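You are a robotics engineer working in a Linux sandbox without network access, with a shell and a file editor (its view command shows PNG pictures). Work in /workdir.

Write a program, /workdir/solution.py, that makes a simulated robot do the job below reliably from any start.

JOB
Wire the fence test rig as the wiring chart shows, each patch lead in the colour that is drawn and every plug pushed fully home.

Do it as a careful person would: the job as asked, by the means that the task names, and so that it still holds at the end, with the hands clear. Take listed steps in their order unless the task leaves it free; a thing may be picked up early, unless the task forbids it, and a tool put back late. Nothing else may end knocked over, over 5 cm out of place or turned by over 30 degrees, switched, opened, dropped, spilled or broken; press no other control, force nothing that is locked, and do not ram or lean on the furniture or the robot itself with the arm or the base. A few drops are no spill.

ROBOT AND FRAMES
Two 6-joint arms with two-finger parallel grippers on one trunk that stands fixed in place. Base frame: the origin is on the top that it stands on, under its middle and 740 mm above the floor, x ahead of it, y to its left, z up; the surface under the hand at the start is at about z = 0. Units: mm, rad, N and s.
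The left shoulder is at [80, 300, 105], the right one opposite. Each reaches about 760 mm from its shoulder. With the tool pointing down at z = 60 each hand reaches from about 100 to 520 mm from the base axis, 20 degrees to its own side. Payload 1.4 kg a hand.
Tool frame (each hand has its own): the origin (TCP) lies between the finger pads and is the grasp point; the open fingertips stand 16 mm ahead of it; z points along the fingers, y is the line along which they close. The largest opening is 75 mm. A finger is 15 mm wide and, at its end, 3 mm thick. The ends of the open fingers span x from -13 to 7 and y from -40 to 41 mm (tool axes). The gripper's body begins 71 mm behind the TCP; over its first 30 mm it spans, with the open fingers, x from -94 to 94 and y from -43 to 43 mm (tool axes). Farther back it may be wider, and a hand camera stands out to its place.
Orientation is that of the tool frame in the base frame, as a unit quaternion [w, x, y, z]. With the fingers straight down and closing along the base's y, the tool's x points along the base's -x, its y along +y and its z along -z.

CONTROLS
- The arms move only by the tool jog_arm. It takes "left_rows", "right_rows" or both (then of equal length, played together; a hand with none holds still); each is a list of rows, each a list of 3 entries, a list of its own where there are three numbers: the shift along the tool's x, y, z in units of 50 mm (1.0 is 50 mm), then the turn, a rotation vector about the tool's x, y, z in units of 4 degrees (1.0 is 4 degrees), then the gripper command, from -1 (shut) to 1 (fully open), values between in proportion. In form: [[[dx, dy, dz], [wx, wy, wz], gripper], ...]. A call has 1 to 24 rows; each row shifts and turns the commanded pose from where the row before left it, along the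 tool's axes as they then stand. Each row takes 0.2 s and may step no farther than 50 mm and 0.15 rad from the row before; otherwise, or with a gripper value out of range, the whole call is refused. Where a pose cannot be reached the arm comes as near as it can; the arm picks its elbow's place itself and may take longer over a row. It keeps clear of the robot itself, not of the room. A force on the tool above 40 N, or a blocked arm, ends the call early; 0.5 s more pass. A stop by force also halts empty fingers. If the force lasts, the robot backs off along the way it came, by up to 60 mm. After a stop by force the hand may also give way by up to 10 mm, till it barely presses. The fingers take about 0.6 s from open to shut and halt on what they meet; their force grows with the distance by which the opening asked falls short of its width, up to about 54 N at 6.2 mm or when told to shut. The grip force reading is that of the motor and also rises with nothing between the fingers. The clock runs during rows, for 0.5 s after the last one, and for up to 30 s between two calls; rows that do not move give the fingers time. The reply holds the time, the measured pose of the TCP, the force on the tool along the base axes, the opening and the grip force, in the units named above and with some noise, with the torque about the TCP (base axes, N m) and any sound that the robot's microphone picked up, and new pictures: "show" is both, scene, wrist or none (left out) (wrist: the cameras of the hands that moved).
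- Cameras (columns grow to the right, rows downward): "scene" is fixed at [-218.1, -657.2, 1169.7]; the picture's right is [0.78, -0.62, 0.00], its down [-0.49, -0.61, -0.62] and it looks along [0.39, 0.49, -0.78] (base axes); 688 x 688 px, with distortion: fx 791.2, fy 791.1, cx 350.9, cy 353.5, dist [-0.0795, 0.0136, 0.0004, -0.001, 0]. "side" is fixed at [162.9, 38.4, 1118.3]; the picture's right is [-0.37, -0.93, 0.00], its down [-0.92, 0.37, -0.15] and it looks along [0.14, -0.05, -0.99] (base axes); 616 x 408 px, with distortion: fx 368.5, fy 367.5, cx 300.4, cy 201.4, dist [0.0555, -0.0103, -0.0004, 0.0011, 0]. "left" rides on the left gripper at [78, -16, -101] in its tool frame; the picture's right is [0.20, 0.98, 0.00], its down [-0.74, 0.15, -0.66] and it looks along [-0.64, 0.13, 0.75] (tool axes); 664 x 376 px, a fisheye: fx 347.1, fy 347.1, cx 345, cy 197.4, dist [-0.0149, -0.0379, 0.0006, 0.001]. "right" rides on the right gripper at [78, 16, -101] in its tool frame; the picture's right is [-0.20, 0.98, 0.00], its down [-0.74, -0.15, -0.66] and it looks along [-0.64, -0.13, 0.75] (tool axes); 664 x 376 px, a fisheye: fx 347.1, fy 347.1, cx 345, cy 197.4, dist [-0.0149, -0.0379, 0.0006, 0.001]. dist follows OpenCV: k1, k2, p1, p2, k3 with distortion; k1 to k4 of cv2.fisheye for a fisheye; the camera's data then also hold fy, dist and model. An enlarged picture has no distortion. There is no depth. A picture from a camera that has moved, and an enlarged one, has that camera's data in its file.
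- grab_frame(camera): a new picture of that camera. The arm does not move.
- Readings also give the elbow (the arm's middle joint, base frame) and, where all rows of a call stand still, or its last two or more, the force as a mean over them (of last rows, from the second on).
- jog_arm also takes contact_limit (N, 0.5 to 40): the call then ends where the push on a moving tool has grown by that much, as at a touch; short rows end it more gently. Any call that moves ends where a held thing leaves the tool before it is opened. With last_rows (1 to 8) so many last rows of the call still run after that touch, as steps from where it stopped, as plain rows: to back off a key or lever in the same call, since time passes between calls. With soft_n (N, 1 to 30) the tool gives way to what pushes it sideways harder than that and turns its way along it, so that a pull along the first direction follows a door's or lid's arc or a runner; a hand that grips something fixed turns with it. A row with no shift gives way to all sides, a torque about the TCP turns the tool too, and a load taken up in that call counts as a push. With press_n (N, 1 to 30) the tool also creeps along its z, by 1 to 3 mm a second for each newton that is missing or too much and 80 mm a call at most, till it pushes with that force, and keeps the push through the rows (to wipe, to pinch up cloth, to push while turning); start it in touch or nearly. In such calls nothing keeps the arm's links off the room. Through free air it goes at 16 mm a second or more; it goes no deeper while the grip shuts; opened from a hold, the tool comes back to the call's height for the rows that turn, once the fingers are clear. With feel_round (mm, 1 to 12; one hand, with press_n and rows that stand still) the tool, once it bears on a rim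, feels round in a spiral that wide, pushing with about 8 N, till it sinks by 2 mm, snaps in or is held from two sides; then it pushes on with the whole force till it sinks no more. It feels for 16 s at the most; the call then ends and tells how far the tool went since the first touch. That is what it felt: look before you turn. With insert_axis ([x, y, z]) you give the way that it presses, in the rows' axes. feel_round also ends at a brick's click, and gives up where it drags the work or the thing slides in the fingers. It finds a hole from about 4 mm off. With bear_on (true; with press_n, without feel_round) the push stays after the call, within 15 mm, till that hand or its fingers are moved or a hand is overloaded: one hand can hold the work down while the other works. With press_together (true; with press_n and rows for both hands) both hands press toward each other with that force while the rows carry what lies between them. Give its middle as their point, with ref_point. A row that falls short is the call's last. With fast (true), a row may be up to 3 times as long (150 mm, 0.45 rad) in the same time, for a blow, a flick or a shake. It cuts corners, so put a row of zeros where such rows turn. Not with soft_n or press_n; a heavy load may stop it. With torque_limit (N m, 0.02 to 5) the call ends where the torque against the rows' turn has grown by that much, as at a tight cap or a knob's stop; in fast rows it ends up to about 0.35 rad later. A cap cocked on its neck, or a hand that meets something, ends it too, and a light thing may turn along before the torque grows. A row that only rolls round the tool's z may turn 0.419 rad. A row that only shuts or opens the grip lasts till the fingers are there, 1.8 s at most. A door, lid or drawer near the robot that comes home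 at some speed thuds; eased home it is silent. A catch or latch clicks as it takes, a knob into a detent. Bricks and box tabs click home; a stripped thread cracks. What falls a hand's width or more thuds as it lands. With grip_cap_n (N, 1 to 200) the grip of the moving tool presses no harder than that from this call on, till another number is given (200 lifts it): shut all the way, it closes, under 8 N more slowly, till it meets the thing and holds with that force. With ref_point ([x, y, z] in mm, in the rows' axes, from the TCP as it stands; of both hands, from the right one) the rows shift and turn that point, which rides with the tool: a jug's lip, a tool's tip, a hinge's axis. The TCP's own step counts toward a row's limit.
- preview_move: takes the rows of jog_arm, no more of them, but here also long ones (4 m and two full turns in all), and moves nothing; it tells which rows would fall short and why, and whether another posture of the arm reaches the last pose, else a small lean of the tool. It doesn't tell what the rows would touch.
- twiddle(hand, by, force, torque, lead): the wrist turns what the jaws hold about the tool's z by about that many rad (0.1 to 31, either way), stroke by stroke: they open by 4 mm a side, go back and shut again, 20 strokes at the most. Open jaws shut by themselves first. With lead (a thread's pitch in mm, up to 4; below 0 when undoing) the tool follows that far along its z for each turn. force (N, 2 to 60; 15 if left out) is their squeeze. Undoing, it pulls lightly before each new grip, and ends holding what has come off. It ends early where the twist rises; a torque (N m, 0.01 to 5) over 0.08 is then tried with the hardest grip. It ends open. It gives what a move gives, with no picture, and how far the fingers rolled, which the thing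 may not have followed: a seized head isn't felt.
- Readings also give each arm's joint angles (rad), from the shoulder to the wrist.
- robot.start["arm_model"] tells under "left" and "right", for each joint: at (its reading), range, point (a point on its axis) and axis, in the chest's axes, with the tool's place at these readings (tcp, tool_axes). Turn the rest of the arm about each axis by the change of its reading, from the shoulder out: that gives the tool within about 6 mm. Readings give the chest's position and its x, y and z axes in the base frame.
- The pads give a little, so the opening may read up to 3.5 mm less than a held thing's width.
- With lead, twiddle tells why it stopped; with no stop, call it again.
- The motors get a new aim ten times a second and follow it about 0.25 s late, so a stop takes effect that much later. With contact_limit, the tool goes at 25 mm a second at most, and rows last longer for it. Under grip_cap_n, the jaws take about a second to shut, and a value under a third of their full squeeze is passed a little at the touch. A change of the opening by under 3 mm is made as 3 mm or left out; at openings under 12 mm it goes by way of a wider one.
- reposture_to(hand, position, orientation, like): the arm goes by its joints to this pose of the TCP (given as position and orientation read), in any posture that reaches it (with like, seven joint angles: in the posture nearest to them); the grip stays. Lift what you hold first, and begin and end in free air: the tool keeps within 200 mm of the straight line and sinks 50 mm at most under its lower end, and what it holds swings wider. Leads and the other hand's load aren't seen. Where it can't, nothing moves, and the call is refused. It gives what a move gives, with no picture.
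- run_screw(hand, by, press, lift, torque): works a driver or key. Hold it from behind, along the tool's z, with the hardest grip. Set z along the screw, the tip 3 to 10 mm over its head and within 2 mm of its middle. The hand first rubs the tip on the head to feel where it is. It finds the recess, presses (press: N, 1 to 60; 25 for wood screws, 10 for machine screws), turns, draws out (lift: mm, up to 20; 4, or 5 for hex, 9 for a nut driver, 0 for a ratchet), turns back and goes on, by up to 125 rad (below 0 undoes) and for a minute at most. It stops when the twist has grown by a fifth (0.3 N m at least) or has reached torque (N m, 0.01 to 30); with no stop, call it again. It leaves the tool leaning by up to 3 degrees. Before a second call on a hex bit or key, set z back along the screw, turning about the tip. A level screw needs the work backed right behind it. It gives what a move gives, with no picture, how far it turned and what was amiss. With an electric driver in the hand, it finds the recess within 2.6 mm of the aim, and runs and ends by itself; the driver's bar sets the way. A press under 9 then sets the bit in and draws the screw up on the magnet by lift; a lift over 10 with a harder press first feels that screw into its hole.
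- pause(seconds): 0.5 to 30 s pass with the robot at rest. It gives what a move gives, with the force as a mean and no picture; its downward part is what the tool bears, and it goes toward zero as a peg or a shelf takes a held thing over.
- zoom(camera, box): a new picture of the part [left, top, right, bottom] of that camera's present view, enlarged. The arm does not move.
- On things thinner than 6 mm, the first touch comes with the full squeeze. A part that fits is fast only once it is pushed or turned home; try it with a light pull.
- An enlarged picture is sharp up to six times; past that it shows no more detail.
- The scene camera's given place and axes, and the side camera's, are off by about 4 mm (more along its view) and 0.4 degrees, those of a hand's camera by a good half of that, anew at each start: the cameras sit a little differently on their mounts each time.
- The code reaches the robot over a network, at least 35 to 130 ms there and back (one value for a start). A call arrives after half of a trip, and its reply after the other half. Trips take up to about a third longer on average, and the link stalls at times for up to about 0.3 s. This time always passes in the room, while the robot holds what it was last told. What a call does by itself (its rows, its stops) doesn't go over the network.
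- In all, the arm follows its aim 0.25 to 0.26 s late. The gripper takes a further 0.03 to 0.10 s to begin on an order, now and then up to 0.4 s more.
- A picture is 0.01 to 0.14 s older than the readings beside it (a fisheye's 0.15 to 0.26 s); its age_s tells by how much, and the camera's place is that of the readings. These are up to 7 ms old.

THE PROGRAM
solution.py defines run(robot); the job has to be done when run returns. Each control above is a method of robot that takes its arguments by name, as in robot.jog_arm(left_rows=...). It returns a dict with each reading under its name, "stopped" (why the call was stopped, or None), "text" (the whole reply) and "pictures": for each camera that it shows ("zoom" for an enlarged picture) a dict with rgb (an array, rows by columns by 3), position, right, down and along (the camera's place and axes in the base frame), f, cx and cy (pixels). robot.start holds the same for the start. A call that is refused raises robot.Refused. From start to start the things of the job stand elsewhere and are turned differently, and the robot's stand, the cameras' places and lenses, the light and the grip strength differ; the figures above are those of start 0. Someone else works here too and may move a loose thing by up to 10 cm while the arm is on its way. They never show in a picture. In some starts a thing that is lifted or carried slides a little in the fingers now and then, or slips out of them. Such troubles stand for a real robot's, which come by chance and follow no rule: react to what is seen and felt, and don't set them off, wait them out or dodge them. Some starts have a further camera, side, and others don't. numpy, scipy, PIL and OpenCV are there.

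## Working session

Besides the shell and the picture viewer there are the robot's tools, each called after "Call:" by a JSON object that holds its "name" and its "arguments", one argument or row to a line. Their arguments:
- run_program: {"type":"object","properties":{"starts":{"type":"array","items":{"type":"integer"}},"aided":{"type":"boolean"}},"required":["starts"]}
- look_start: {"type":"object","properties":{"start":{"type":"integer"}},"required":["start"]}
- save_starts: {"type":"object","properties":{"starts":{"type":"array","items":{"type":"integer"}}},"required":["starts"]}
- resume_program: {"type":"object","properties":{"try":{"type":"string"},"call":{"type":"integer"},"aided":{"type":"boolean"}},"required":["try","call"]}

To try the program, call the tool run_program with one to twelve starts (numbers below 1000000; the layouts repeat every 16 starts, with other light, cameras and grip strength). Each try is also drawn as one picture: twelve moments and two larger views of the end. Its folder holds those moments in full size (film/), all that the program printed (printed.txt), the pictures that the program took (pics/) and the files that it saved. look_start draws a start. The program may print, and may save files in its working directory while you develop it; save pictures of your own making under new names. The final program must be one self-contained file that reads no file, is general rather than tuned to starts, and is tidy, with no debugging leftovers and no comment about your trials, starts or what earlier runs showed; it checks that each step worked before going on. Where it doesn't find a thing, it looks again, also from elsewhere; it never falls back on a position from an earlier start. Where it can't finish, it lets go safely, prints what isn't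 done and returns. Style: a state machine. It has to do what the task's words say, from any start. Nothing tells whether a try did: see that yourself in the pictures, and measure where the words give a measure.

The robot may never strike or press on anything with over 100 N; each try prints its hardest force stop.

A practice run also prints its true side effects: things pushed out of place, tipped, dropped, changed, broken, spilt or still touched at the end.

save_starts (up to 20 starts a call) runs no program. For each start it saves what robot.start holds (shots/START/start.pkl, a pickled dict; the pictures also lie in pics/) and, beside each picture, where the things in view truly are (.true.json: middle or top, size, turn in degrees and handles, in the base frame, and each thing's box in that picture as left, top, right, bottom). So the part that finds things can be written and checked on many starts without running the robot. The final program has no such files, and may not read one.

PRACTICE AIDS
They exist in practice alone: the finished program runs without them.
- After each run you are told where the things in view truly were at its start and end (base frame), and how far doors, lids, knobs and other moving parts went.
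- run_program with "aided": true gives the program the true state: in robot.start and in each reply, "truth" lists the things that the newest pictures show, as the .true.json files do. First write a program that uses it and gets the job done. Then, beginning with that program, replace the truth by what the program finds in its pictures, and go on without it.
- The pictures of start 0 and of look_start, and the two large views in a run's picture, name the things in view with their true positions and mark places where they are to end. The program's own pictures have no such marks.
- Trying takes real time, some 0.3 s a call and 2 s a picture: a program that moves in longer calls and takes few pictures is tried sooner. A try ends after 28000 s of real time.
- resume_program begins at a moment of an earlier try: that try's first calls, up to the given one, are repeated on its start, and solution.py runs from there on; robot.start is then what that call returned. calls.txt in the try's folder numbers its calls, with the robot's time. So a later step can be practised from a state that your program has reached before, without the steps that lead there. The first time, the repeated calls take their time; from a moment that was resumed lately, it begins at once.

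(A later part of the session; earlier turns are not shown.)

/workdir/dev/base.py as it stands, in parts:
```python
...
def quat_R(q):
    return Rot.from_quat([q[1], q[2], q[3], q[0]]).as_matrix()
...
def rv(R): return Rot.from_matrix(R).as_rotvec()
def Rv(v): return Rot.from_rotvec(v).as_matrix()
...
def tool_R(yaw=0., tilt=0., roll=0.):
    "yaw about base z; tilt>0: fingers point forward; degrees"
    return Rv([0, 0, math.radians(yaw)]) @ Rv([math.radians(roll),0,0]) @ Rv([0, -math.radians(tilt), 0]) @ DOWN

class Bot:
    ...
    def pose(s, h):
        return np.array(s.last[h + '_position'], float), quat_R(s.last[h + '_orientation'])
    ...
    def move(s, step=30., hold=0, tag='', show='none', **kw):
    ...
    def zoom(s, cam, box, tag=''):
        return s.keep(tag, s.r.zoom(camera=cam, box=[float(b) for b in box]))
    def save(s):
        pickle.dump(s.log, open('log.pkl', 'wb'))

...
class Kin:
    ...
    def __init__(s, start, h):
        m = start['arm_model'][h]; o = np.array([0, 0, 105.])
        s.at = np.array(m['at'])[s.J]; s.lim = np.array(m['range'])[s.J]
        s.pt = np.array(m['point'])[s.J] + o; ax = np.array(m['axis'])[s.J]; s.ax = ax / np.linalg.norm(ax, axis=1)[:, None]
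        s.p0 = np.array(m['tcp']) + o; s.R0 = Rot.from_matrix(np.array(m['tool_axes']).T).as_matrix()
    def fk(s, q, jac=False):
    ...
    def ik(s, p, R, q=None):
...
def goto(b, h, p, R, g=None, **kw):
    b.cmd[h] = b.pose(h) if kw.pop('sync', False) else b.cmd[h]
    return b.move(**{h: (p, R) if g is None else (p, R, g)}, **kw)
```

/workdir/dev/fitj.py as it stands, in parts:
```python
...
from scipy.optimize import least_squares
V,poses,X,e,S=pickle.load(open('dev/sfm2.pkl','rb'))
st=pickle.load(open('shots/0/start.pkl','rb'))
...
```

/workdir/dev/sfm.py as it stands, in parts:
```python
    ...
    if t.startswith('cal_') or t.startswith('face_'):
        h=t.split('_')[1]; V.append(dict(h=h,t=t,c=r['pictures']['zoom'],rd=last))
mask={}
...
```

```bash
cd /workdir; cat > dev/rect.py <<'EOF'
import sys; sys.path.insert(0,'dev')
from base import *
V,poses,X,e,S=pickle.load(open('dev/sfm2.pkl','rb'))
a,bb=X[0],X[7]; ey=(bb-a)/np.linalg.norm(bb-a); n=np.array([1,-np.radians(.26),-np.radians(.49)]); ez=np.cross(ey,n); ez/=np.linalg.norm(ez); ez*=np.sign(ez[2])
sc=np.linalg.norm(X[2]-X[5])/136; print('scale',sc,[round(float((x-a)@ey/sc),2) for x in X[:8]])
s=5; us=np.arange(-50,740,1/s); zs=np.arange(75,-35,-1/s); U,Z=np.meshgrid(us,zs); P=a+sc*(U[...,None]*ey+Z[...,None]*ez)
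ims=[]
for v,(p,R) in zip(V,poses):
    if not v['t'].startswith('cal'): continue
    q=(P-p)@R; c=v['c']; mx=(q[...,0]/q[...,2]*c['f']+c['cx']).astype(np.float32); my=(q[...,1]/q[...,2]*c['f']+c['cy']).astype(np.float32)
    m=cv2.remap(cv2.imread(f"v/m_{v['t']}.png",0),mx,my,0)>0; m&=q[...,2]>0
    d=P-p; w=m*(d[...,0]/np.linalg.norm(d,axis=2)**2*150)**8
    ims.append((cv2.remap(c['rgb'],mx,my,cv2.INTER_CUBIC),w))
out=(sum(i*w[...,None] for i,w in ims)/(sum(w for i,w in ims)[...,None]+1e-20)).astype(np.uint8)[...,::-1].copy()
cv2.imwrite('v/faces.png',out)
for u in range(-40,740,20): cv2.line(out,(int((u+50)*s),0),(int((u+50)*s),12),(0,255,255)); cv2.putText(out,str(u),(int((u+50)*s)-10,26),0,0.45,(0,255,255))
for z in range(-30,75,10):
    for x0 in (0,1975): cv2.line(out,(x0,int((75-z)*s)),(x0+15,int((75-z)*s)),(0,255,255)); cv2.putText(out,str(z),(x0+18,int((75-z)*s)+4),0,0.45,(0,255,255))
cv2.imwrite('v/a.png',np.vstack([out[:,:1975],out[:,1975:]]))
EOF
python3 dev/rect.py
cat > dev/fr.py <<'EOF'
import sys; sys.path.insert(0,'dev')
from base import *
import re
st=pickle.load(open('shots/0/start.pkl','rb')); k=Kin(st,'left')
L=[(t,r) for t,r in pickle.load(open('runs/003_start0/log.pkl','rb')) if 'left_position' in r]
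lines=[l for l in open('runs/003_start0/printed.txt') if ' left t ' in l]
byt={r['time']:r for t,r in L}; qp=None
for l in lines:
    t=float(l.split(' t ')[1].split()[0]); r=byt[t]
    g=lambda key: np.array(l.split(key+' [')[1].split(']')[0].split(),float)
    p=g('cmd'); R=Rv(np.radians(-g('rot')))@quat_R(r['left_orientation']); q=np.array(r['left_joint angles'])[Kin.J]
    qc,_=k.ik(p,R,q)
    print(l.split()[0],'dq_cmd',None if qp is None else ((qc-qp)*1000).round().astype(int),'lag',((qc-q)*1000).round().astype(int),r['left_contact_force'],r['left_torque']); qp=qc
EOF
python3 dev/fr.py | sed 's/  */ /g'
```

```text
scale 1.0024589944961417 [0.0, 110.06, 222.14, 290.2, 505.09, 358.14, 539.03, 683.91]
up dq_cmd None lag [-7 -9 12 -7 0 -3] [2.9, -1.1, 2.3] [-0.01, 0.07, 0.04]
face dq_cmd [-167 113 380 -748 -107 -129] lag [-19 3 16 -15 -20 -17] [0.1, -0.9, 2.3] [-0.05, 0.05, 0.01]
face dq_cmd [474 38 -31 10 302 367] lag [-12 7 -1 -12 -2 -6] [-2.8, 0.5, -0.3] [-0.04, -0.01, -0.05]
face dq_cmd [ 395 259 -257 102 232 336] lag [ -2 3 4 -10 5 -2] [-1.3, 1.9, -0.9] [-0.02, -0.02, -0.02]
face dq_cmd [ 201 279 -353 164 101 196] lag [ 4 4 -1 2 7 2] [-0.8, 1.3, 0.2] [0.0, 0.04, -0.04]
face dq_cmd [ 134 341 -526 261 57 142] lag [ 1 10 1 -1 7 5] [-1.9, 3.9, 0.0] [-0.04, 0.01, -0.05]
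cal dq_cmd [ -42 -433 343 189 -153 14] lag [-5 -9 5 10 -9 4] [1.3, -3.0, 1.0] [0.0, -0.02, 0.01]
cal dq_cmd [-244 -194 71 299 -314 -184] lag [ -5 -5 1 11 -10 -9] [1.0, -1.3, 1.0] [0.04, -0.06, 0.01]
cal dq_cmd [-109 -112 328 -611 -104 -717] lag [ 0 -9 11 -9 -6 -4] [1.8, -1.0, 1.6] [0.07, 0.01, 0.03]
cal dq_cmd [ 128 233 -284 465 498 1325] lag [ 2 13 -16 12 4 8] [-0.9, 2.0, -1.1] [-0.02, -0.04, -0.04]
cal dq_cmd [-172 -671 891 -717 -143 -871] lag [ -1 -14 13 -5 -7 -4] [0.7, -1.9, 1.0] [0.03, 0.03, 0.01]
cal dq_cmd [ -330 920 -1338 1024 -370 -213] lag [-3 9 -4 0 -7 -8] [-2.4, -0.1, -1.6] [0.02, -0.02, 0.02]
cal dq_cmd [-439 -749 817 -374 -171 -761] lag [ 0 -5 5 1 -8 -6] [1.9, 0.2, 1.6] [0.0, 0.04, 0.05]
cal dq_cmd [-392 220 182 -469 -434 -475] lag [-4 -4 18 -7 -8 -7] [0.3, -0.8, 1.0] [-0.01, 0.02, 0.0]
cal dq_cmd [ 562 142 -416 384 605 968] lag [ 5 9 -10 6 7 5] [-3.1, 0.5, -0.4] [0.0, 0.0, -0.01]
cal dq_cmd [ 428 -647 105 402 176 392] lag [ 16 6 -15 10 14 15] [0.7, 0.0, -1.7] [-0.03, -0.02, -0.03]
park dq_cmd [-428 150 132 -230 -176 -392] lag [ 0 7 5 -7 -2 0] [-1.4, -1.4, 0.8] [0.05, 0.09, 0.04]
small dq_cmd [ 701 535 73 -829 428 574] lag [ 6 8 -4 -12 8 5] [-1.2, 1.9, -0.7] [0.0, 0.01, -0.04]
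small1 dq_cmd [-2 -3 3 -1 -1 -2] lag [ 4 5 -1 -11 7 3] [-0.6, 0.4, -0.6] [0.02, 0.06, -0.01]
small1 dq_cmd [-2 -3 3 -1 -1 -2] lag [ 3 2 2 -13 6 1] [0.2, 0.5, -0.1] [0.05, 0.03, -0.03]
small1 dq_cmd [-2 -3 3 -1 -1 -2] lag [ 1 0 5 -11 4 -2] [0.2, -1.3, 0.0] [-0.01, 0.05, 0.0]
small1 dq_cmd [-3 -3 3 -1 -1 -2] lag [ 0 -3 7 -10 3 -2] [0.3, -0.1, -0.1] [0.02, 0.03, 0.01]
small1 dq_cmd [-3 -3 3 -1 -1 -2] lag [ 0 -5 9 -12 2 -4] [1.1, -1.0, 0.5] [0.01, 0.06, 0.03]
small1 dq_cmd [ 3 3 -3 1 1 2] lag [ 2 -3 7 -10 3 -2] [0.9, -0.8, 0.1] [-0.01, 0.02, -0.01]
small1 dq_cmd [ 3 3 -3 1 1 2] lag [ 3 0 4 -7 4 0] [-0.5, 1.2, 0.0] [0.02, 0.02, 0.02]
small1 dq_cmd [ 2 3 -3 1 1 2] lag [ 3 2 1 -6 6 3] [-0.4, 0.4, -0.6] [-0.01, -0.01, -0.02]
small1 dq_cmd [ 2 3 -3 1 1 2] lag [ 6 5 -2 -5 7 5] [0.2, 1.3, 0.5] [0.0, 0.01, 0.0]
small1 dq_cmd [ 3 3 -3 1 1 2] lag [ 5 8 -5 -5 7 3] [-1.1, 1.8, -1.1] [0.0, 0.01, 0.0]
small1 dq_cmd [ 2 3 -3 1 1 2] lag [ 6 5 -7 -4 9 4] [-1.3, 1.0, -0.9] [0.02, 0.01, 0.0]
small2 dq_cmd [ 0 -2 -3 4 0 0] lag [ 6 5 -7 0 9 4] [-0.8, 0.4, -0.3] [-0.01, -0.02, -0.04]
small2 dq_cmd [ 0 -2 -3 4 0 0] lag [ 6 4 -10 5 9 4] [-0.3, 0.9, -1.0] [-0.04, -0.01, -0.02]
small2 dq_cmd [ 0 -2 -3 4 0 0] lag [ 6 2 -8 5 9 4] [-1.6, 1.7, -0.1] [-0.04, 0.0, -0.07]
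small2 dq_cmd [ 0 -2 -3 4 0 0] lag [ 6 1 -8 4 9 4] [0.2, 0.9, -1.1] [-0.01, 0.03, -0.01]
small2 dq_cmd [ 0 -1 -3 4 0 0] lag [ 4 -1 -6 1 7 0] [1.7, -0.7, -1.2] [-0.05, -0.01, -0.03]
small2 dq_cmd [ 0 2 3 -4 0 0] lag [ 2 1 -4 -3 7 0] [-1.2, 0.3, -0.7] [-0.01, 0.02, -0.02]
small2 dq_cmd [ 0 2 3 -4 0 0] lag [ 2 2 -1 -5 7 0] [-0.2, 0.4, -0.5] [-0.01, 0.0, -0.04]
small2 dq_cmd [ 0 2 3 -4 0 0] lag [ 2 4 2 -9 7 0] [0.3, 0.7, -0.6] [0.0, 0.04, -0.04]
small2 dq_cmd [ 0 2 3 -4 0 0] lag [ 2 5 5 -12 7 0] [0.5, 0.4, 1.7] [0.02, 0.07, -0.02]
small2 dq_cmd [ 0 2 3 -4 0 0] lag [ 4 5 5 -13 7 0] [0.0, 1.2, -0.5] [0.0, -0.03, 0.0]
small2 dq_cmd [ 0 2 3 -4 0 0] lag [ 4 7 5 -10 7 0] [0.3, 0.0, 2.1] [0.04, 0.03, 0.0]
small0 dq_cmd [-2 3 -3 -1 -1 -2] lag [ 2 9 4 -11 6 -2] [0.7, 1.6, 1.0] [0.01, 0.02, 0.0]
small0 dq_cmd [-2 3 -3 -1 -1 -2] lag [ 2 8 1 -11 5 -3] [-1.8, 1.2, -0.5] [0.01, 0.04, -0.01]
small0 dq_cmd [-2 3 -3 -1 -1 -2] lag [ 1 10 -2 -12 3 -3] [-1.1, 0.8, -0.1] [-0.03, 0.05, -0.01]
small0 dq_cmd [-2 3 -3 -1 -1 -2] lag [ -1 12 -4 -13 2 -5] [-1.8, 0.5, -0.1] [0.01, 0.02, -0.03]
small0 dq_cmd [-2 3 -3 0 -1 -2] lag [ -2 8 -4 -13 1 -5] [-3.3, 1.4, 0.9] [0.02, 0.06, 0.02]
small0 dq_cmd [ 2 -3 3 1 1 2] lag [ 0 5 -2 -13 2 -3] [-1.2, 0.6, -0.5] [0.0, 0.03, 0.01]
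small0 dq_cmd [ 2 -3 3 0 1 2] lag [ 1 3 -1 -10 3 -1] [0.1, -0.2, 1.3] [-0.01, 0.0, -0.02]
small0 dq_cmd [ 2 -3 3 1 1 2] lag [ 4 0 2 -9 4 1] [-0.2, 0.4, 0.4] [-0.01, 0.04, -0.03]
small0 dq_cmd [ 2 -3 3 1 1 2] lag [ 4 -3 5 -9 6 2] [0.7, -0.8, 0.8] [0.02, 0.04, -0.03]
small0 dq_cmd [ 2 -3 3 1 1 2] lag [ 4 -4 8 -8 7 2] [1.9, -1.1, 0.1] [-0.03, 0.06, 0.0]
small0 dq_cmd [ 2 -3 3 1 1 2] lag [ 4 -7 9 -7 8 2] [1.6, -0.6, 0.0] [0.01, 0.03, -0.06]
side dq_cmd [ -92 241 -431 758 -430 35] lag [ 1 11 -10 0 -5 2] [-2.4, 0.1, -0.7] [0.03, -0.04, 0.0]
side dq_cmd [ 180 -18 24 -6 0 -1391] lag [ 5 -5 1 0 0 -6] [1.8, -0.5, -0.4] [0.0, 0.02, 0.01]
side dq_cmd [ 82 -415 535 -613 516 1520] lag [ 3 -1 1 -1 5 8] [1.6, 0.0, 0.6] [0.02, 0.04, -0.03]
```

View /workdir/v/a.png

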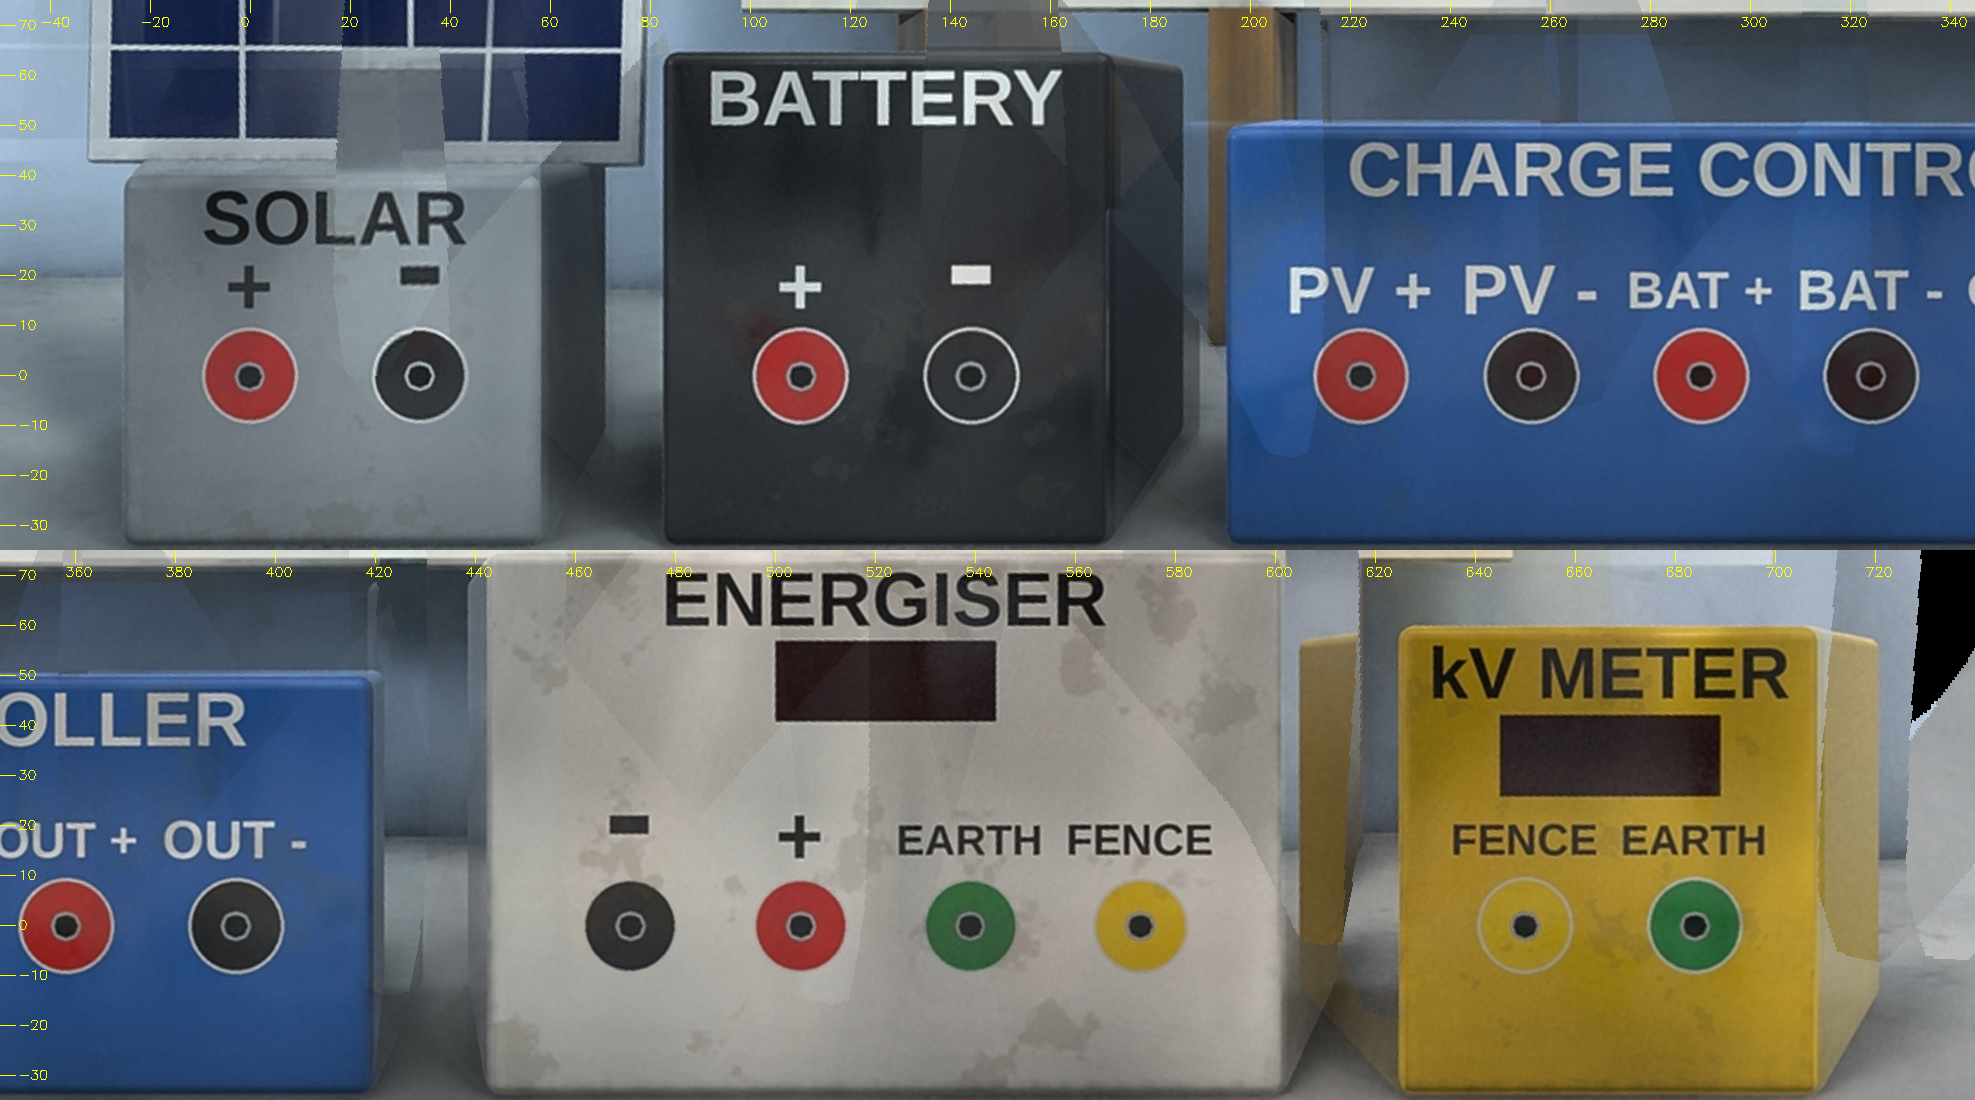

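```bash
cd /workdir; cat > dev/fitj2.py <<'EOF'
import sys; sys.path.insert(0,'dev')
from base import *
from scipy.optimize import least_squares
V,poses,X,e,S=pickle.load(open('dev/sfm2.pkl','rb'))
st=pickle.load(open('shots/0/start.pkl','rb'))
K={h:Kin(st,h) for h in('left','right')}
a,bb=X[0],X[7]; ey=(bb-a)/np.linalg.norm(bb-a); n=np.array([1,-np.radians(.26),-np.radians(.49)]); ez=np.cross(ey,n); ez/=np.linalg.norm(ez); ez*=np.sign(ez[2])
B=np.stack([np.cross(-ey,ez),-ey,ez],1); sc=1.00246
D=[(v,(B.T@(p[0]-a)/sc,B.T@p[1])) for i,(v,p) in enumerate(zip(V,poses)) if v['t'].startswith('cal') and i not in(1,17)]
def res(x):
    G=Rv([0,0,np.radians(x[2])]); out=[]
    for v,(p,R) in D:
        h=v['h']; o=x[3:][12*(h=='right'):][:12]; k=K[h]; q=np.array(v['rd'][h+'_joint angles'])[Kin.J]
        p0,R0=k.fk(q); p1,R1=k.fk(q+np.radians(o[:6]))
        pc=R0.T@(v['p']-p0)+o[6:9]; Rc=Rv(np.radians(o[9:12]))@R0.T@v['R']
        out.append(np.r_[p1+R1@pc-(G@p+[x[0],x[1],34]),4*np.degrees(rv(R1@Rc@(G@R).T))])
    return np.r_[np.concatenate(out),x[3:]*np.array(([.3]*6+[.2]*3+[2]*3)*2)]
s=least_squares(res,np.r_[425,312,np.zeros(25)]); x=s.x
print('rms',np.sqrt((s.fun[:len(D)*6].reshape(-1,6)**2).mean(0))/[1,1,1,4,4,4]); print(x[:3],x[3:15],x[15:])
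for h in K:
    v=[v for v in V if v['h']==h]
    pc=[quat_R(w['rd'][h+'_orientation']).T@(w['p']-w['rd'][h+'_position']) for w in v]; Rc=Rot.from_matrix([quat_R(w['rd'][h+'_orientation']).T@w['R'] for w in v])
    print(h,np.mean(pc,0),np.std(pc,0)); np.set_printoptions(precision=4); print(Rc.mean().as_matrix().T); np.set_printoptions(precision=2)
# stiffness
k=K['left']; L=[(t,r) for t,r in pickle.load(open('runs/003_start0/log.pkl','rb')) if 'left_position' in r]; byt={r['time']:r for t,r in L}; A=[];T=[]
for l in [l for l in open('runs/003_start0/printed.txt') if ' left t ' in l]:
    t=float(l.split(' t ')[1].split()[0]); r=byt[t]; g=lambda key: np.array(l.split(key+' [')[1].split(']')[0].split(),float)
    q=np.array(r['left_joint angles'])[Kin.J]; qc,_=k.ik(g('cmd'),Rv(np.radians(-g('rot')))@quat_R(r['left_orientation']),q)
    J=k.fk(q,True)[2]; A.append(qc-q); T.append(J.T@np.r_[np.array(r.get('left_mean force',r['left_contact_force']))/1000,r['left_torque']])
A=np.array(A);T=np.array(T)
for j in range(6): c=np.polyfit(A[:,j],T[:,j],1); print(j,c,np.std(T[:,j]-np.polyval(c,A[:,j])),np.std(T[:,j]))
EOF
python3 dev/fitj2.py
```

```text
rms [0.61 0.78 1.06 0.25 0.17 0.12]
[430.55 310.84  -0.43] [ 0.09  0.09  0.02 -1.1  -0.35 -0.51 -0.3   0.75  1.74  0.05 -0.78 -0.01] [-1.32  0.18  0.18  0.01 -2.6  -0.47 -2.8   2.09  3.28 -0.03 -0.81 -0.07]
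left [  78.89  -15.84 -100.64] [0.14 0.24 0.22]
[[ 0.2039  0.979  -0.0002]
 [-0.739   0.1537 -0.656 ]
 [-0.6422  0.1339  0.7548]]
right [  79.05   16.26 -100.39] [0.2  0.19 0.22]
[[-0.2016  0.9795 -0.0001]
 [-0.7396 -0.1523 -0.6556]
 [-0.6421 -0.1321  0.7551]]
0 [-16.53  -0.02] 0.20272807336857016 0.2184888203799368
1 [26.47 -0.01] 0.2516642348095448 0.298231487696753
2 [-65.18   0.2 ] 0.5298685947177438 0.7037199725042393
3 [-3.13  0.1 ] 0.4430310223845436 0.4435726641309965
4 [ 6.99 -0.01] 0.08815059474276908 0.09846686653433034
5 [-4.84 -0.03] 0.06007313973387584 0.06479680793109371
```

```bash
cd /workdir; cat > dev/e3.py <<'EOF'
OFF = {'left': np.radians([0.09, 0.09, 0.02, -1.1, -0.35, -0.51]), 'right': np.radians([-1.32, 0.18, 0.18, 0.01, -2.6, -0.47])}
def run(robot):
    b = Bot(robot); K = {h: Kin(robot.start, h) for h in OFF}
    def q_(h): return np.array(b.last[h + '_joint angles'])[Kin.J]
    def true(h):
        q, _ = K[h].ik(*b.pose(h), q_(h)); return K[h].fk(q + OFF[h])
    def go(h, p, R, g=None, fix=0, **kw):
        q, m = K[h].ik(np.array(p, float), R, q_(h)); pr, Rr = K[h].fk(q - OFF[h])
        r = goto(b, h, pr, Rr, g, **kw)
        for k in range(fix):
            pc, Rc = b.cmd[h]; pn, Rn = b.pose(h)
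            if np.linalg.norm(pn - pr) < 0.5: break
            r = goto(b, h, pc + (pr - pn), Rr @ Rn.T @ Rc, tag='fix')
        print('   true', true(h)[0]); return r
    def look(tag):
        b.zoom('left', [290, 95, 410, 215], tag); r = b.zoom('right', [230, 70, 430, 270], tag)
        print([(t['centre'], t['yaw'], t['tilt']) for t in r['truth'] if t['name'] == 'black plug'])
    try:
        b.move(left=([300, 300, 150], tool_R(0, 25)), right=([330, -300, 150], tool_R(0, 25)), tag='up')
        hd = 12; d = np.array([np.cos(np.radians(hd)), np.sin(np.radians(hd)), 0]); c = np.array([381, 124, 0.]) - 13 * d; R = tool_R(hd, 40)
        go('left', c + [0, 0, 60], R, -0.1, tag='over', hold=2)
        go('right', [365, -55, 60], tool_R(75, 35), tag='watch', hold=2)
        look('over')
        go('left', c + [0, 0, 26], R, tag='down', step=8, fix=2); look('down')
        go('left', c + [0, 0, 18], R, tag='down', step=4, fix=2); look('down')
        go('left', c + [0, 0, 14], R, tag='down', step=4, hold=2); look('down')
        go('left', c + [0, 0, 16], R, tag='down', step=4, hold=2)
        goto(b, 'left', *b.cmd['left'], -1, tag='shut', hold=3); look('shut')
        go('left', c + [0, 0, 55], R, tag='lift', step=10, hold=2); look('lift')
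        S = np.array([428.6, 54.8, 34]); R = tool_R(-0.43, 40)
        go('left', S + [-38 - 25, 0, 10], R, tag='front', step=15, hold=2, fix=2)
        go('right', [360, -110, 60], tool_R(70, 35), tag='watch', hold=2)
        look('front')
        go('left', S + [-38 - 5, 0, 10], R, tag='near', step=5, hold=2, fix=3); look('near')
    finally:
        b.save()
EOF
cat dev/base.py dev/e3.py > solution.py
```

```text
(no output)
```

Call:
{"name": "run_program", "arguments": {
  "starts": [0],
  "aided": true
}}

```text
start 0: the program ran to its end; ended at 29 s after 37 calls; force stops 0; side effects: rig black lead3 b is still touched; picture: runs/004_start0/film.png
truly, at the start (base frame, mm): red patch lead middle [206.0, 272.0, 3.0]; red plug middle [314.0, 252.0, 7.0], turned -114.0 degrees; red plug middle [294.0, 207.0, 7.0], turned -114.0 degrees; black patch lead middle [282.0, 417.0, 3.0]; black plug middle [393.0, 415.0, 7.0], turned -104.0 degrees; black plug middle [380.0, 366.0, 7.0], turned -104.0 degrees; red patch lead middle [230.0, -12.0, 5.0]; red plug middle [322.0, 47.0, 7.0], turned -68.0 degrees; red plug middle [339.0, 4.0, 7.0], turned -73.0 degrees; black patch lead middle [270.0, 125.0, 3.0]; black plug middle [370.0, 172.0, 7.0], turned -78.0 degrees; black plug middle [381.0, 124.0, 7.0], turned -78.0 degrees; red patch lead middle [252.0, -293.0, 6.0]; red plug middle [349.0, -243.0, 7.0], turned -74.0 degrees; red plug middle [362.0, -284.0, 8.0], turned -77.0 degrees; black patch lead middle [247.0, -49.0, 3.0]
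truly, at the end (base frame, mm): red patch lead middle [206.0, 272.0, 3.0]; red plug middle [314.0, 252.0, 7.0], turned -114.0 degrees; red plug middle [294.0, 207.0, 7.0], turned -114.0 degrees; black patch lead middle [282.0, 417.0, 3.0]; black plug middle [393.0, 415.0, 7.0], turned -104.0 degrees; black plug middle [380.0, 366.0, 7.0], turned -104.0 degrees; red patch lead middle [230.0, -12.0, 5.0]; red plug middle [322.0, 47.0, 7.0], turned -68.0 degrees; red plug middle [339.0, 4.0, 7.0], turned -73.0 degrees; black patch lead middle [281.0, 93.0, 11.0]; black plug middle [371.0, 173.0, 8.0], turned -70.0 degrees; black plug middle [398.0, 54.0, 36.0], turned -90.0 degrees; red patch lead middle [252.0, -293.0, 6.0]; red plug middle [349.0, -243.0, 7.0], turned -74.0 degrees; red plug middle [362.0, -284.0, 8.0], turned -77.0 degrees; black patch lead middle [247.0, -49.0, 3.0]
6.0, 7.0], -104.0, 90), ([370.0, 172.0, 7.0], -78.0, 90), ([381.0, 124.0, 7.0], -78.0, 90)]
down left t 14.2 cmd [366.05 124.78  13.43] err [-1.35  1.32  1.77] rot [0.11 0.3  0.09] F [-1.9, 0.9, 0.2] w 34.0 0.0 None
   true [366.95 122.62  15.75]
[([393.0, 415.0, 7.0], -104.0, 90), ([380.0, 366.0, 7.0], -104.0, 90), ([370.0, 172.0, 7.0], -78.0, 90), ([381.0, 124.0, 7.0], -78.0, 90)]
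down left t 15.5 cmd [366.05 124.78  15.43] err [-1.25  1.22 -0.13] rot [0.11 0.3  0.09] F [-1.5, 1.3, -0.3] w 34.0 0.1 None
   true [367.05 122.52  15.85]
shut left t 17.1 cmd [366.05 124.78  15.43] err [-0.45  0.62 -0.03] rot [0.03 0.03 0.06] F [0.1, 0.4, -0.2] w 13.5 54.0 None
[([393.0, 415.0, 7.0], -104.0, 90), ([380.0, 366.0, 7.0], -104.0, 90), ([370.0, 172.0, 7.0], -78.0, 90), ([380.0, 127.0, 8.0], -77.0, 90)]
lift left t 19.1 cmd [365.99 124.83  54.44] err [-2.29  2.07 -5.14] rot [ 0.47  0.7  -0.  ] F [-0.1, -0.1, -0.9] w 13.5 53.8 None
   true [366.01 123.37  49.81]
[([393.0, 415.0, 7.0], -104.0, 90), ([380.0, 366.0, 7.0], -104.0, 90), ([370.0, 173.0, 7.0], -78.0, 90), ([378.0, 129.0, 41.0], -77.0, 90)]
front left t 21.2 cmd [363.81  58.59  43.31] err [-0.31  3.81 -0.01] rot [0.29 0.27 0.34] F [-0.2, 1.4, -1.1] w 13.5 54.0 None
fix left t 21.9 cmd [364.12  54.78  43.32] err [-0.82  4.22  0.08] rot [0.56 0.4  0.43] F [-2.1, 2.9, -1.3] w 13.5 54.0 None
fix left t 22.7 cmd [364.63  54.36  43.23] err [0.77 2.34 1.57] rot [ 0.28 -0.04  0.32] F [0.0, 0.9, 0.5] w 13.5 53.9 None
   true [367.18  52.92  45.52]
watch right t 24.1 cmd [ 360.3  -108.79   60.51] err [ 3.    0.49 -1.01] rot [-0.38 -0.01 -0.23] F [2.2, 0.7, 0.2] w 75.1 0.0 None
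   true [ 363.02 -109.56   58.94]
[([393.0, 415.0, 7.0], -104.0, 90), ([380.0, 366.0, 7.0], -104.0, 90), ([370.0, 172.0, 8.0], -75.0, 90), ([380.0, 55.0, 37.0], -90.0, 91)]
near left t 26.0 cmd [383.67  58.52  43.26] err [-1.47  1.78  0.44] rot [-0.01 -0.13  0.22] F [-1.9, 1.0, -0.4] w 13.5 53.3 None
fix left t 26.9 cmd [385.14  56.74  42.82] err [-1.84  2.46  0.38] rot [ 0.13 -0.25  0.37] F [-0.7, 0.3, -0.1] w 13.5 54.2 None
fix left t 27.7 cmd [385.51  56.06  42.88] err [-2.61  2.34  0.22] rot [ 0.06 -0.02  0.08] F [-1.5, 1.2, -1.2] w 13.5 54.4 None
fix left t 28.7 cmd [386.27  56.18  43.04] err [-1.97  0.92  0.86] rot [-0.01  0.11 -0.21] F [-1.0, 0.9, -1.0] w 13.5 53.8 None
   true [386.23  53.38  44.64]
[([393.0, 415.0, 7.0], -104.0, 90), ([380.0, 366.0, 7.0], -104.0, 90), ([371.0, 173.0, 8.0], -70.0, 90), ([398.0, 54.0, 36.0], -90.0, 90)]
```

```bash
cd /workdir; head -22 runs/004_start0/printed.txt | grep -v "^\[" | cut -c1-150; cat > dev/sheet.py <<'EOF'
import sys,pickle,cv2,numpy as np
# sheet.py run tags size cols
L=pickle.load(open(sys.argv[1]+'/log.pkl','rb')); tags=sys.argv[2].split(','); s=int(sys.argv[3]); n=int(sys.argv[4]); ims=[]
for t,r in L:
    if (t in tags or tags==['all']) and r.get('pictures'):
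        for k,c in r['pictures'].items():
            im=c['rgb'][...,::-1]
            if abs(c['position'][2])<450: im=im[::-1,::-1]
            im=cv2.resize(im,(s,s),interpolation=cv2.INTER_AREA); cv2.putText(im,t,(5,18),0,0.6,(0,255,255),1); ims.append(im)
if len(sys.argv)>5: ims=eval('ims['+sys.argv[5]+']')
while len(ims)%n: ims.append(ims[0]*0)
cv2.imwrite('v/a.png',np.vstack([np.hstack(ims[i:i+n]) for i in range(0,len(ims),n)]))
EOF
python3 dev/sheet.py runs/004_start0 down,shut,lift,front,near 480 4 2:
```

```text
up left t 1.4 cmd [300 300 150] err [ 0.7 -1.2  1.2] rot [-0.09  0.18 -0.14] F [2.9, -0.1, 2.3] w 75.1 0.0 None
up right t 1.4 cmd [ 330 -300  150] err [0.8 1.7 0.9] rot [ 0.16  0.04 -0.2 ] F [0.9, 0.8, 1.1] w 75.1 0.0 None
over left t 3.8 cmd [365.98 124.83  59.44] err [-1.88  0.07 -2.24] rot [-0.18  0.67 -0.24] F [-1.2, 1.3, 1.0] w 34.0 0.2 None
   true [366.42 121.37  57.75]
watch right t 7.0 cmd [364.69 -53.04  60.71] err [-0.69 -2.96 -0.01] rot [-0.32  0.08 -0.55] F [-2.2, -2.1, -0.6] w 75.1 0.0 None
   true [364.27 -57.9   59.96]
down left t 8.7 cmd [366.03 124.79  25.42] err [ 0.87 -2.29  4.38] rot [-0.58  0.   -0.29] F [0.4, 0.5, 1.8] w 34.0 0.1 None
fix left t 9.5 cmd [365.16 127.08  21.04] err [ 0.24 -1.58  3.86] rot [-0.52 -0.18 -0.25] F [0.5, 0.3, 1.7] w 34.0 0.1 None
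fix left t 10.2 cmd [365.79 126.38  21.56] err [-0.09  0.22  1.94] rot [-0.31 -0.13 -0.  ] F [-2.2, 3.2, 0.1] w 34.0 0.0 None
   true [367.96 123.11  24.06]
down left t 11.4 cmd [366.04 124.78  17.43] err [ 1.66 -0.88  4.27] rot [-0.18 -0.36  0.08] F [0.1, 0.4, 1.8] w 34.0 0.1 None
fix left t 12.2 cmd [364.39 125.66  13.16] err [0.21 0.74 2.34] rot [ 0.21 -0.29  0.15] F [-1.7, 2.1, -0.6] w 34.0 0.1 None
fix left t 12.9 cmd [365.83 124.04  15.09] err [-1.03  2.16  0.41] rot [0.43 0.02 0.28] F [-0.5, 1.3, -0.3] w 34.0 0.0 None
   true [367.05 122.72  16.04]
down left t 14.2 cmd [366.05 124.78  13.43] err [-1.35  1.32  1.77] rot [0.11 0.3  0.09] F [-1.9, 0.9, 0.2] w 34.0 0.0 None
   true [366.95 122.62  15.75]
down left t 15.5 cmd [366.05 124.78  15.43] err [-1.25  1.22 -0.13] rot [0.11 0.3  0.09] F [-1.5, 1.3, -0.3] w 34.0 0.1 None
   true [367.05 122.52  15.85]
```

View /workdir/v/a.png

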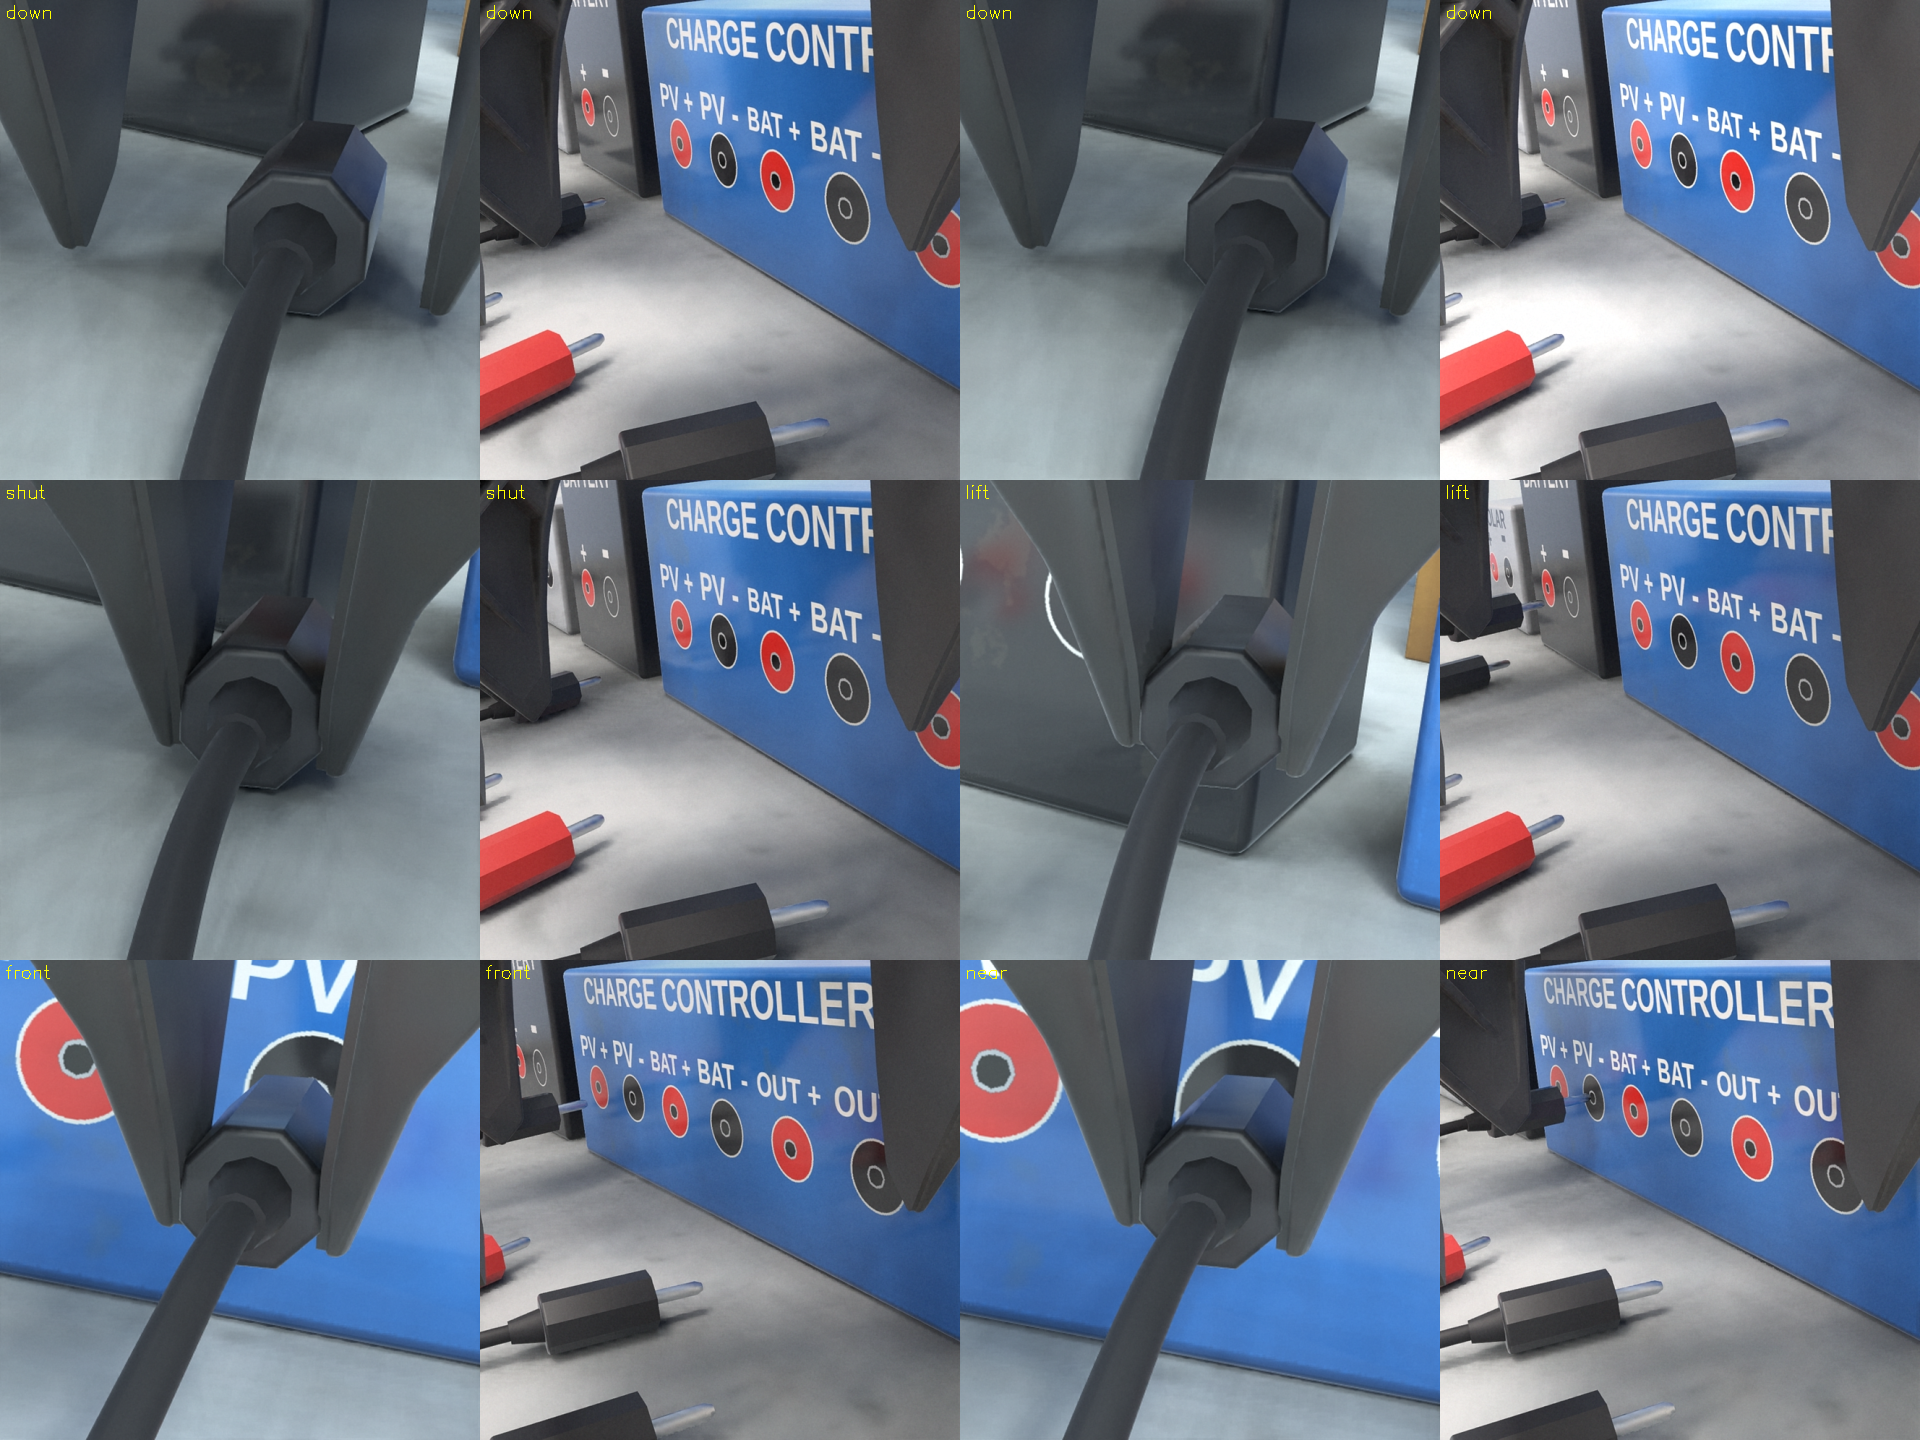

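```bash
cd /workdir; python3 - <<'EOF'
import pickle
st=pickle.load(open('shots/0/start.pkl','rb'))
open('dev/model0.py','w').write('ST0 = '+repr({'arm_model':st['arm_model']})+'\n')
EOF
cat > dev/e4.py <<'EOF'
def run(robot):
    robot.start = robot.pause(seconds=0.5)
    b = Bot(robot); b.grip['left'] = -1
    b.cmd['left'] = (np.array([386.27, 56.18, 43.04]), Rv(np.radians([0.01, -0.11, 0.21])) @ b.pose('left')[1])
    def look(tag):
        r = b.zoom('right', [360, 180, 430, 250], tag)
        print([(t['centre'], t['yaw'], t['tilt']) for t in r['truth'] if t['name'] == 'black plug'][-1])
    try:
        p, R = b.cmd['left']; p = p + [0, 0, -2]
        for k in range(14):
            p = p + [3, 0, 0]
            r = goto(b, 'left', p, R, tag='push', step=3, hold=3)
            print('     ', b.pose('left')[0], r['left_mean force'], r['left_torque'], r['left_joint angles'], r.get('sound'))
            if k % 2: look('push')
        print(r['text'])
    finally:
        b.save()
EOF
cat dev/base.py dev/model0.py dev/e4.py > solution.py
```

```text
(no output)
```

Call:
{"name": "resume_program", "arguments": {
  "try": "004_start0",
  "call": 37,
  "aided": true
}}

```text
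start 0: the program ran to its end; ended at 50 s after 22 calls; force stops 0; side effects: rig black lead3 b is still touched; picture: runs/005_start0/film.png
truly, at the start (base frame, mm): red patch lead middle [206.0, 272.0, 3.0]; red plug middle [314.0, 252.0, 7.0], turned -114.0 degrees; red plug middle [294.0, 207.0, 7.0], turned -114.0 degrees; black patch lead middle [282.0, 417.0, 3.0]; black plug middle [393.0, 415.0, 7.0], turned -104.0 degrees; black plug middle [380.0, 366.0, 7.0], turned -104.0 degrees; red patch lead middle [230.0, -12.0, 5.0]; red plug middle [322.0, 47.0, 7.0], turned -68.0 degrees; red plug middle [339.0, 4.0, 7.0], turned -73.0 degrees; black patch lead middle [270.0, 125.0, 3.0]; black plug middle [370.0, 172.0, 7.0], turned -78.0 degrees; black plug middle [381.0, 124.0, 7.0], turned -78.0 degrees; red patch lead middle [252.0, -293.0, 6.0]; red plug middle [349.0, -243.0, 7.0], turned -74.0 degrees; red plug middle [362.0, -284.0, 8.0], turned -77.0 degrees; black patch lead middle [247.0, -49.0, 3.0]
truly, at the end (base frame, mm): red patch lead middle [206.0, 272.0, 3.0]; red plug middle [314.0, 252.0, 7.0], turned -114.0 degrees; red plug middle [294.0, 207.0, 7.0], turned -114.0 degrees; black patch lead middle [282.0, 417.0, 3.0]; black plug middle [393.0, 415.0, 7.0], turned -104.0 degrees; black plug middle [380.0, 366.0, 7.0], turned -104.0 degrees; red patch lead middle [230.0, -12.0, 5.0]; red plug middle [322.0, 47.0, 7.0], turned -68.0 degrees; red plug middle [339.0, 4.0, 7.0], turned -73.0 degrees; black patch lead middle [283.0, 94.0, 12.0]; black plug middle [371.0, 173.0, 8.0], turned -70.0 degrees; black plug middle [401.0, 57.0, 35.0], turned -94.0 degrees; red patch lead middle [252.0, -293.0, 6.0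]; red plug middle [349.0, -243.0, 7.0], turned -74.0 degrees; red plug middle [362.0, -284.0, 8.0], turned -77.0 degrees; black patch lead middle [247.0, -49.0, 3.0]
[401.0, 56.0, 35.0], -92.0, 87)
push left t 42.9 cmd [413.27  56.18  41.04] err [-24.77   3.52   2.46] rot [ 2.02  3.38 -1.78] F [-10.5, 3.2, 5.5] w 13.5 54.4 None
      [388.5  59.7  43.5] [-11.56, 2.61, 6.76] [-0.03, -0.27, 0.1] [0.745, 0.276, 0.0, 1.899, 0.487, 1.995, 0.593] None
push left t 44.3 cmd [416.27  56.18  41.04] err [-27.57   3.72   2.56] rot [ 2.17  3.86 -2.21] F [-12.6, 3.3, 7.0] w 13.5 53.9 None
      [388.7  59.9  43.6] [-12.39, 3.14, 7.42] [-0.05, -0.31, 0.09] [0.742, 0.278, 0.0, 1.894, 0.492, 1.99, 0.586] None
([401.0, 56.0, 35.0], -92.0, 87)
push left t 45.8 cmd [419.27  56.18  41.04] err [-30.27   4.12   3.26] rot [ 2.14  4.47 -2.46] F [-14.2, 2.1, 6.7] w 13.5 53.7 None
      [389.   60.3  44.3] [-13.63, 3.47, 7.79] [-0.06, -0.3, 0.08] [0.737, 0.283, 0.0, 1.88, 0.51, 1.977, 0.581] None
push left t 47.2 cmd [422.27  56.18  41.04] err [-33.17   4.12   3.56] rot [ 2.29  5.09 -2.53] F [-13.5, 3.5, 7.7] w 13.5 54.4 None
      [389.1  60.3  44.6] [-14.07, 3.53, 7.9] [-0.05, -0.33, 0.08] [0.735, 0.288, 0.0, 1.869, 0.522, 1.972, 0.581] None
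([401.0, 57.0, 35.0], -93.0, 86)
push left t 48.6 cmd [425.27  56.18  41.04] err [-35.87   4.22   2.46] rot [ 2.51  5.67 -2.81] F [-14.0, 2.7, 8.0] w 13.5 53.6 None
      [389.4  60.4  43.5] [-15.13, 3.81, 7.96] [-0.04, -0.32, 0.1] [0.731, 0.295, 0.0, 1.859, 0.532, 1.963, 0.576] None
push left t 50.0 cmd [428.27  56.18  41.04] err [-38.67   4.52   2.66] rot [ 2.63  6.25 -3.13] F [-16.0, 4.2, 8.3] w 13.5 54.3 None
      [389.6  60.7  43.7] [-15.48, 3.59, 8.82] [-0.05, -0.31, 0.1] [0.728, 0.3, 0.0, 1.848, 0.545, 1.957, 0.569] None
([401.0, 57.0, 35.0], -94.0, 87)
time: 50.0
left_position: [389.6, 60.7, 43.7]
left_orientation: [0.286, 0.034, 0.957, 0.017]
left_contact_force: [-16.0, 4.2, 8.3]
left_mean force: [-15.48, 3.59, 8.82]
left_torque: [-0.05, -0.31, 0.1]
left_gripper_width: 13.5
left_grip_force: 54.3
left_joint angles: [0.728, 0.3, 0.0, 1.848, 0.545, 1.957, 0.569]
left_elbow: [133.0, 235.1, 357.0]
right_position: [362.6, -109.0, 58.8]
right_orientation: [0.243, -0.55, 0.785, 0.152]
right_contact_force: [1.5, 1.2, 0.5]
right_mean force: [1.26, 1.09, 0.15]
right_torque: [0.04, 0.0, -0.03]
right_gripper_width: 75.1
right_grip_force: 0.0
right_joint angles: [0.469, 0.079, 0.0, 2.056, 0.541, 1.21, -0.665]
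right_elbow: [96.1, -281.9, 368.2]
left joints allow a turn about the tool's z of: [2.618, -1.396]
chest position: [0.1, 0.1, 105.0]
chest axes: [[1.0, 0.0, 0.0001], [0.0, 1.0, 0.0], [-0.0001, 0.0, 1.0]]
```

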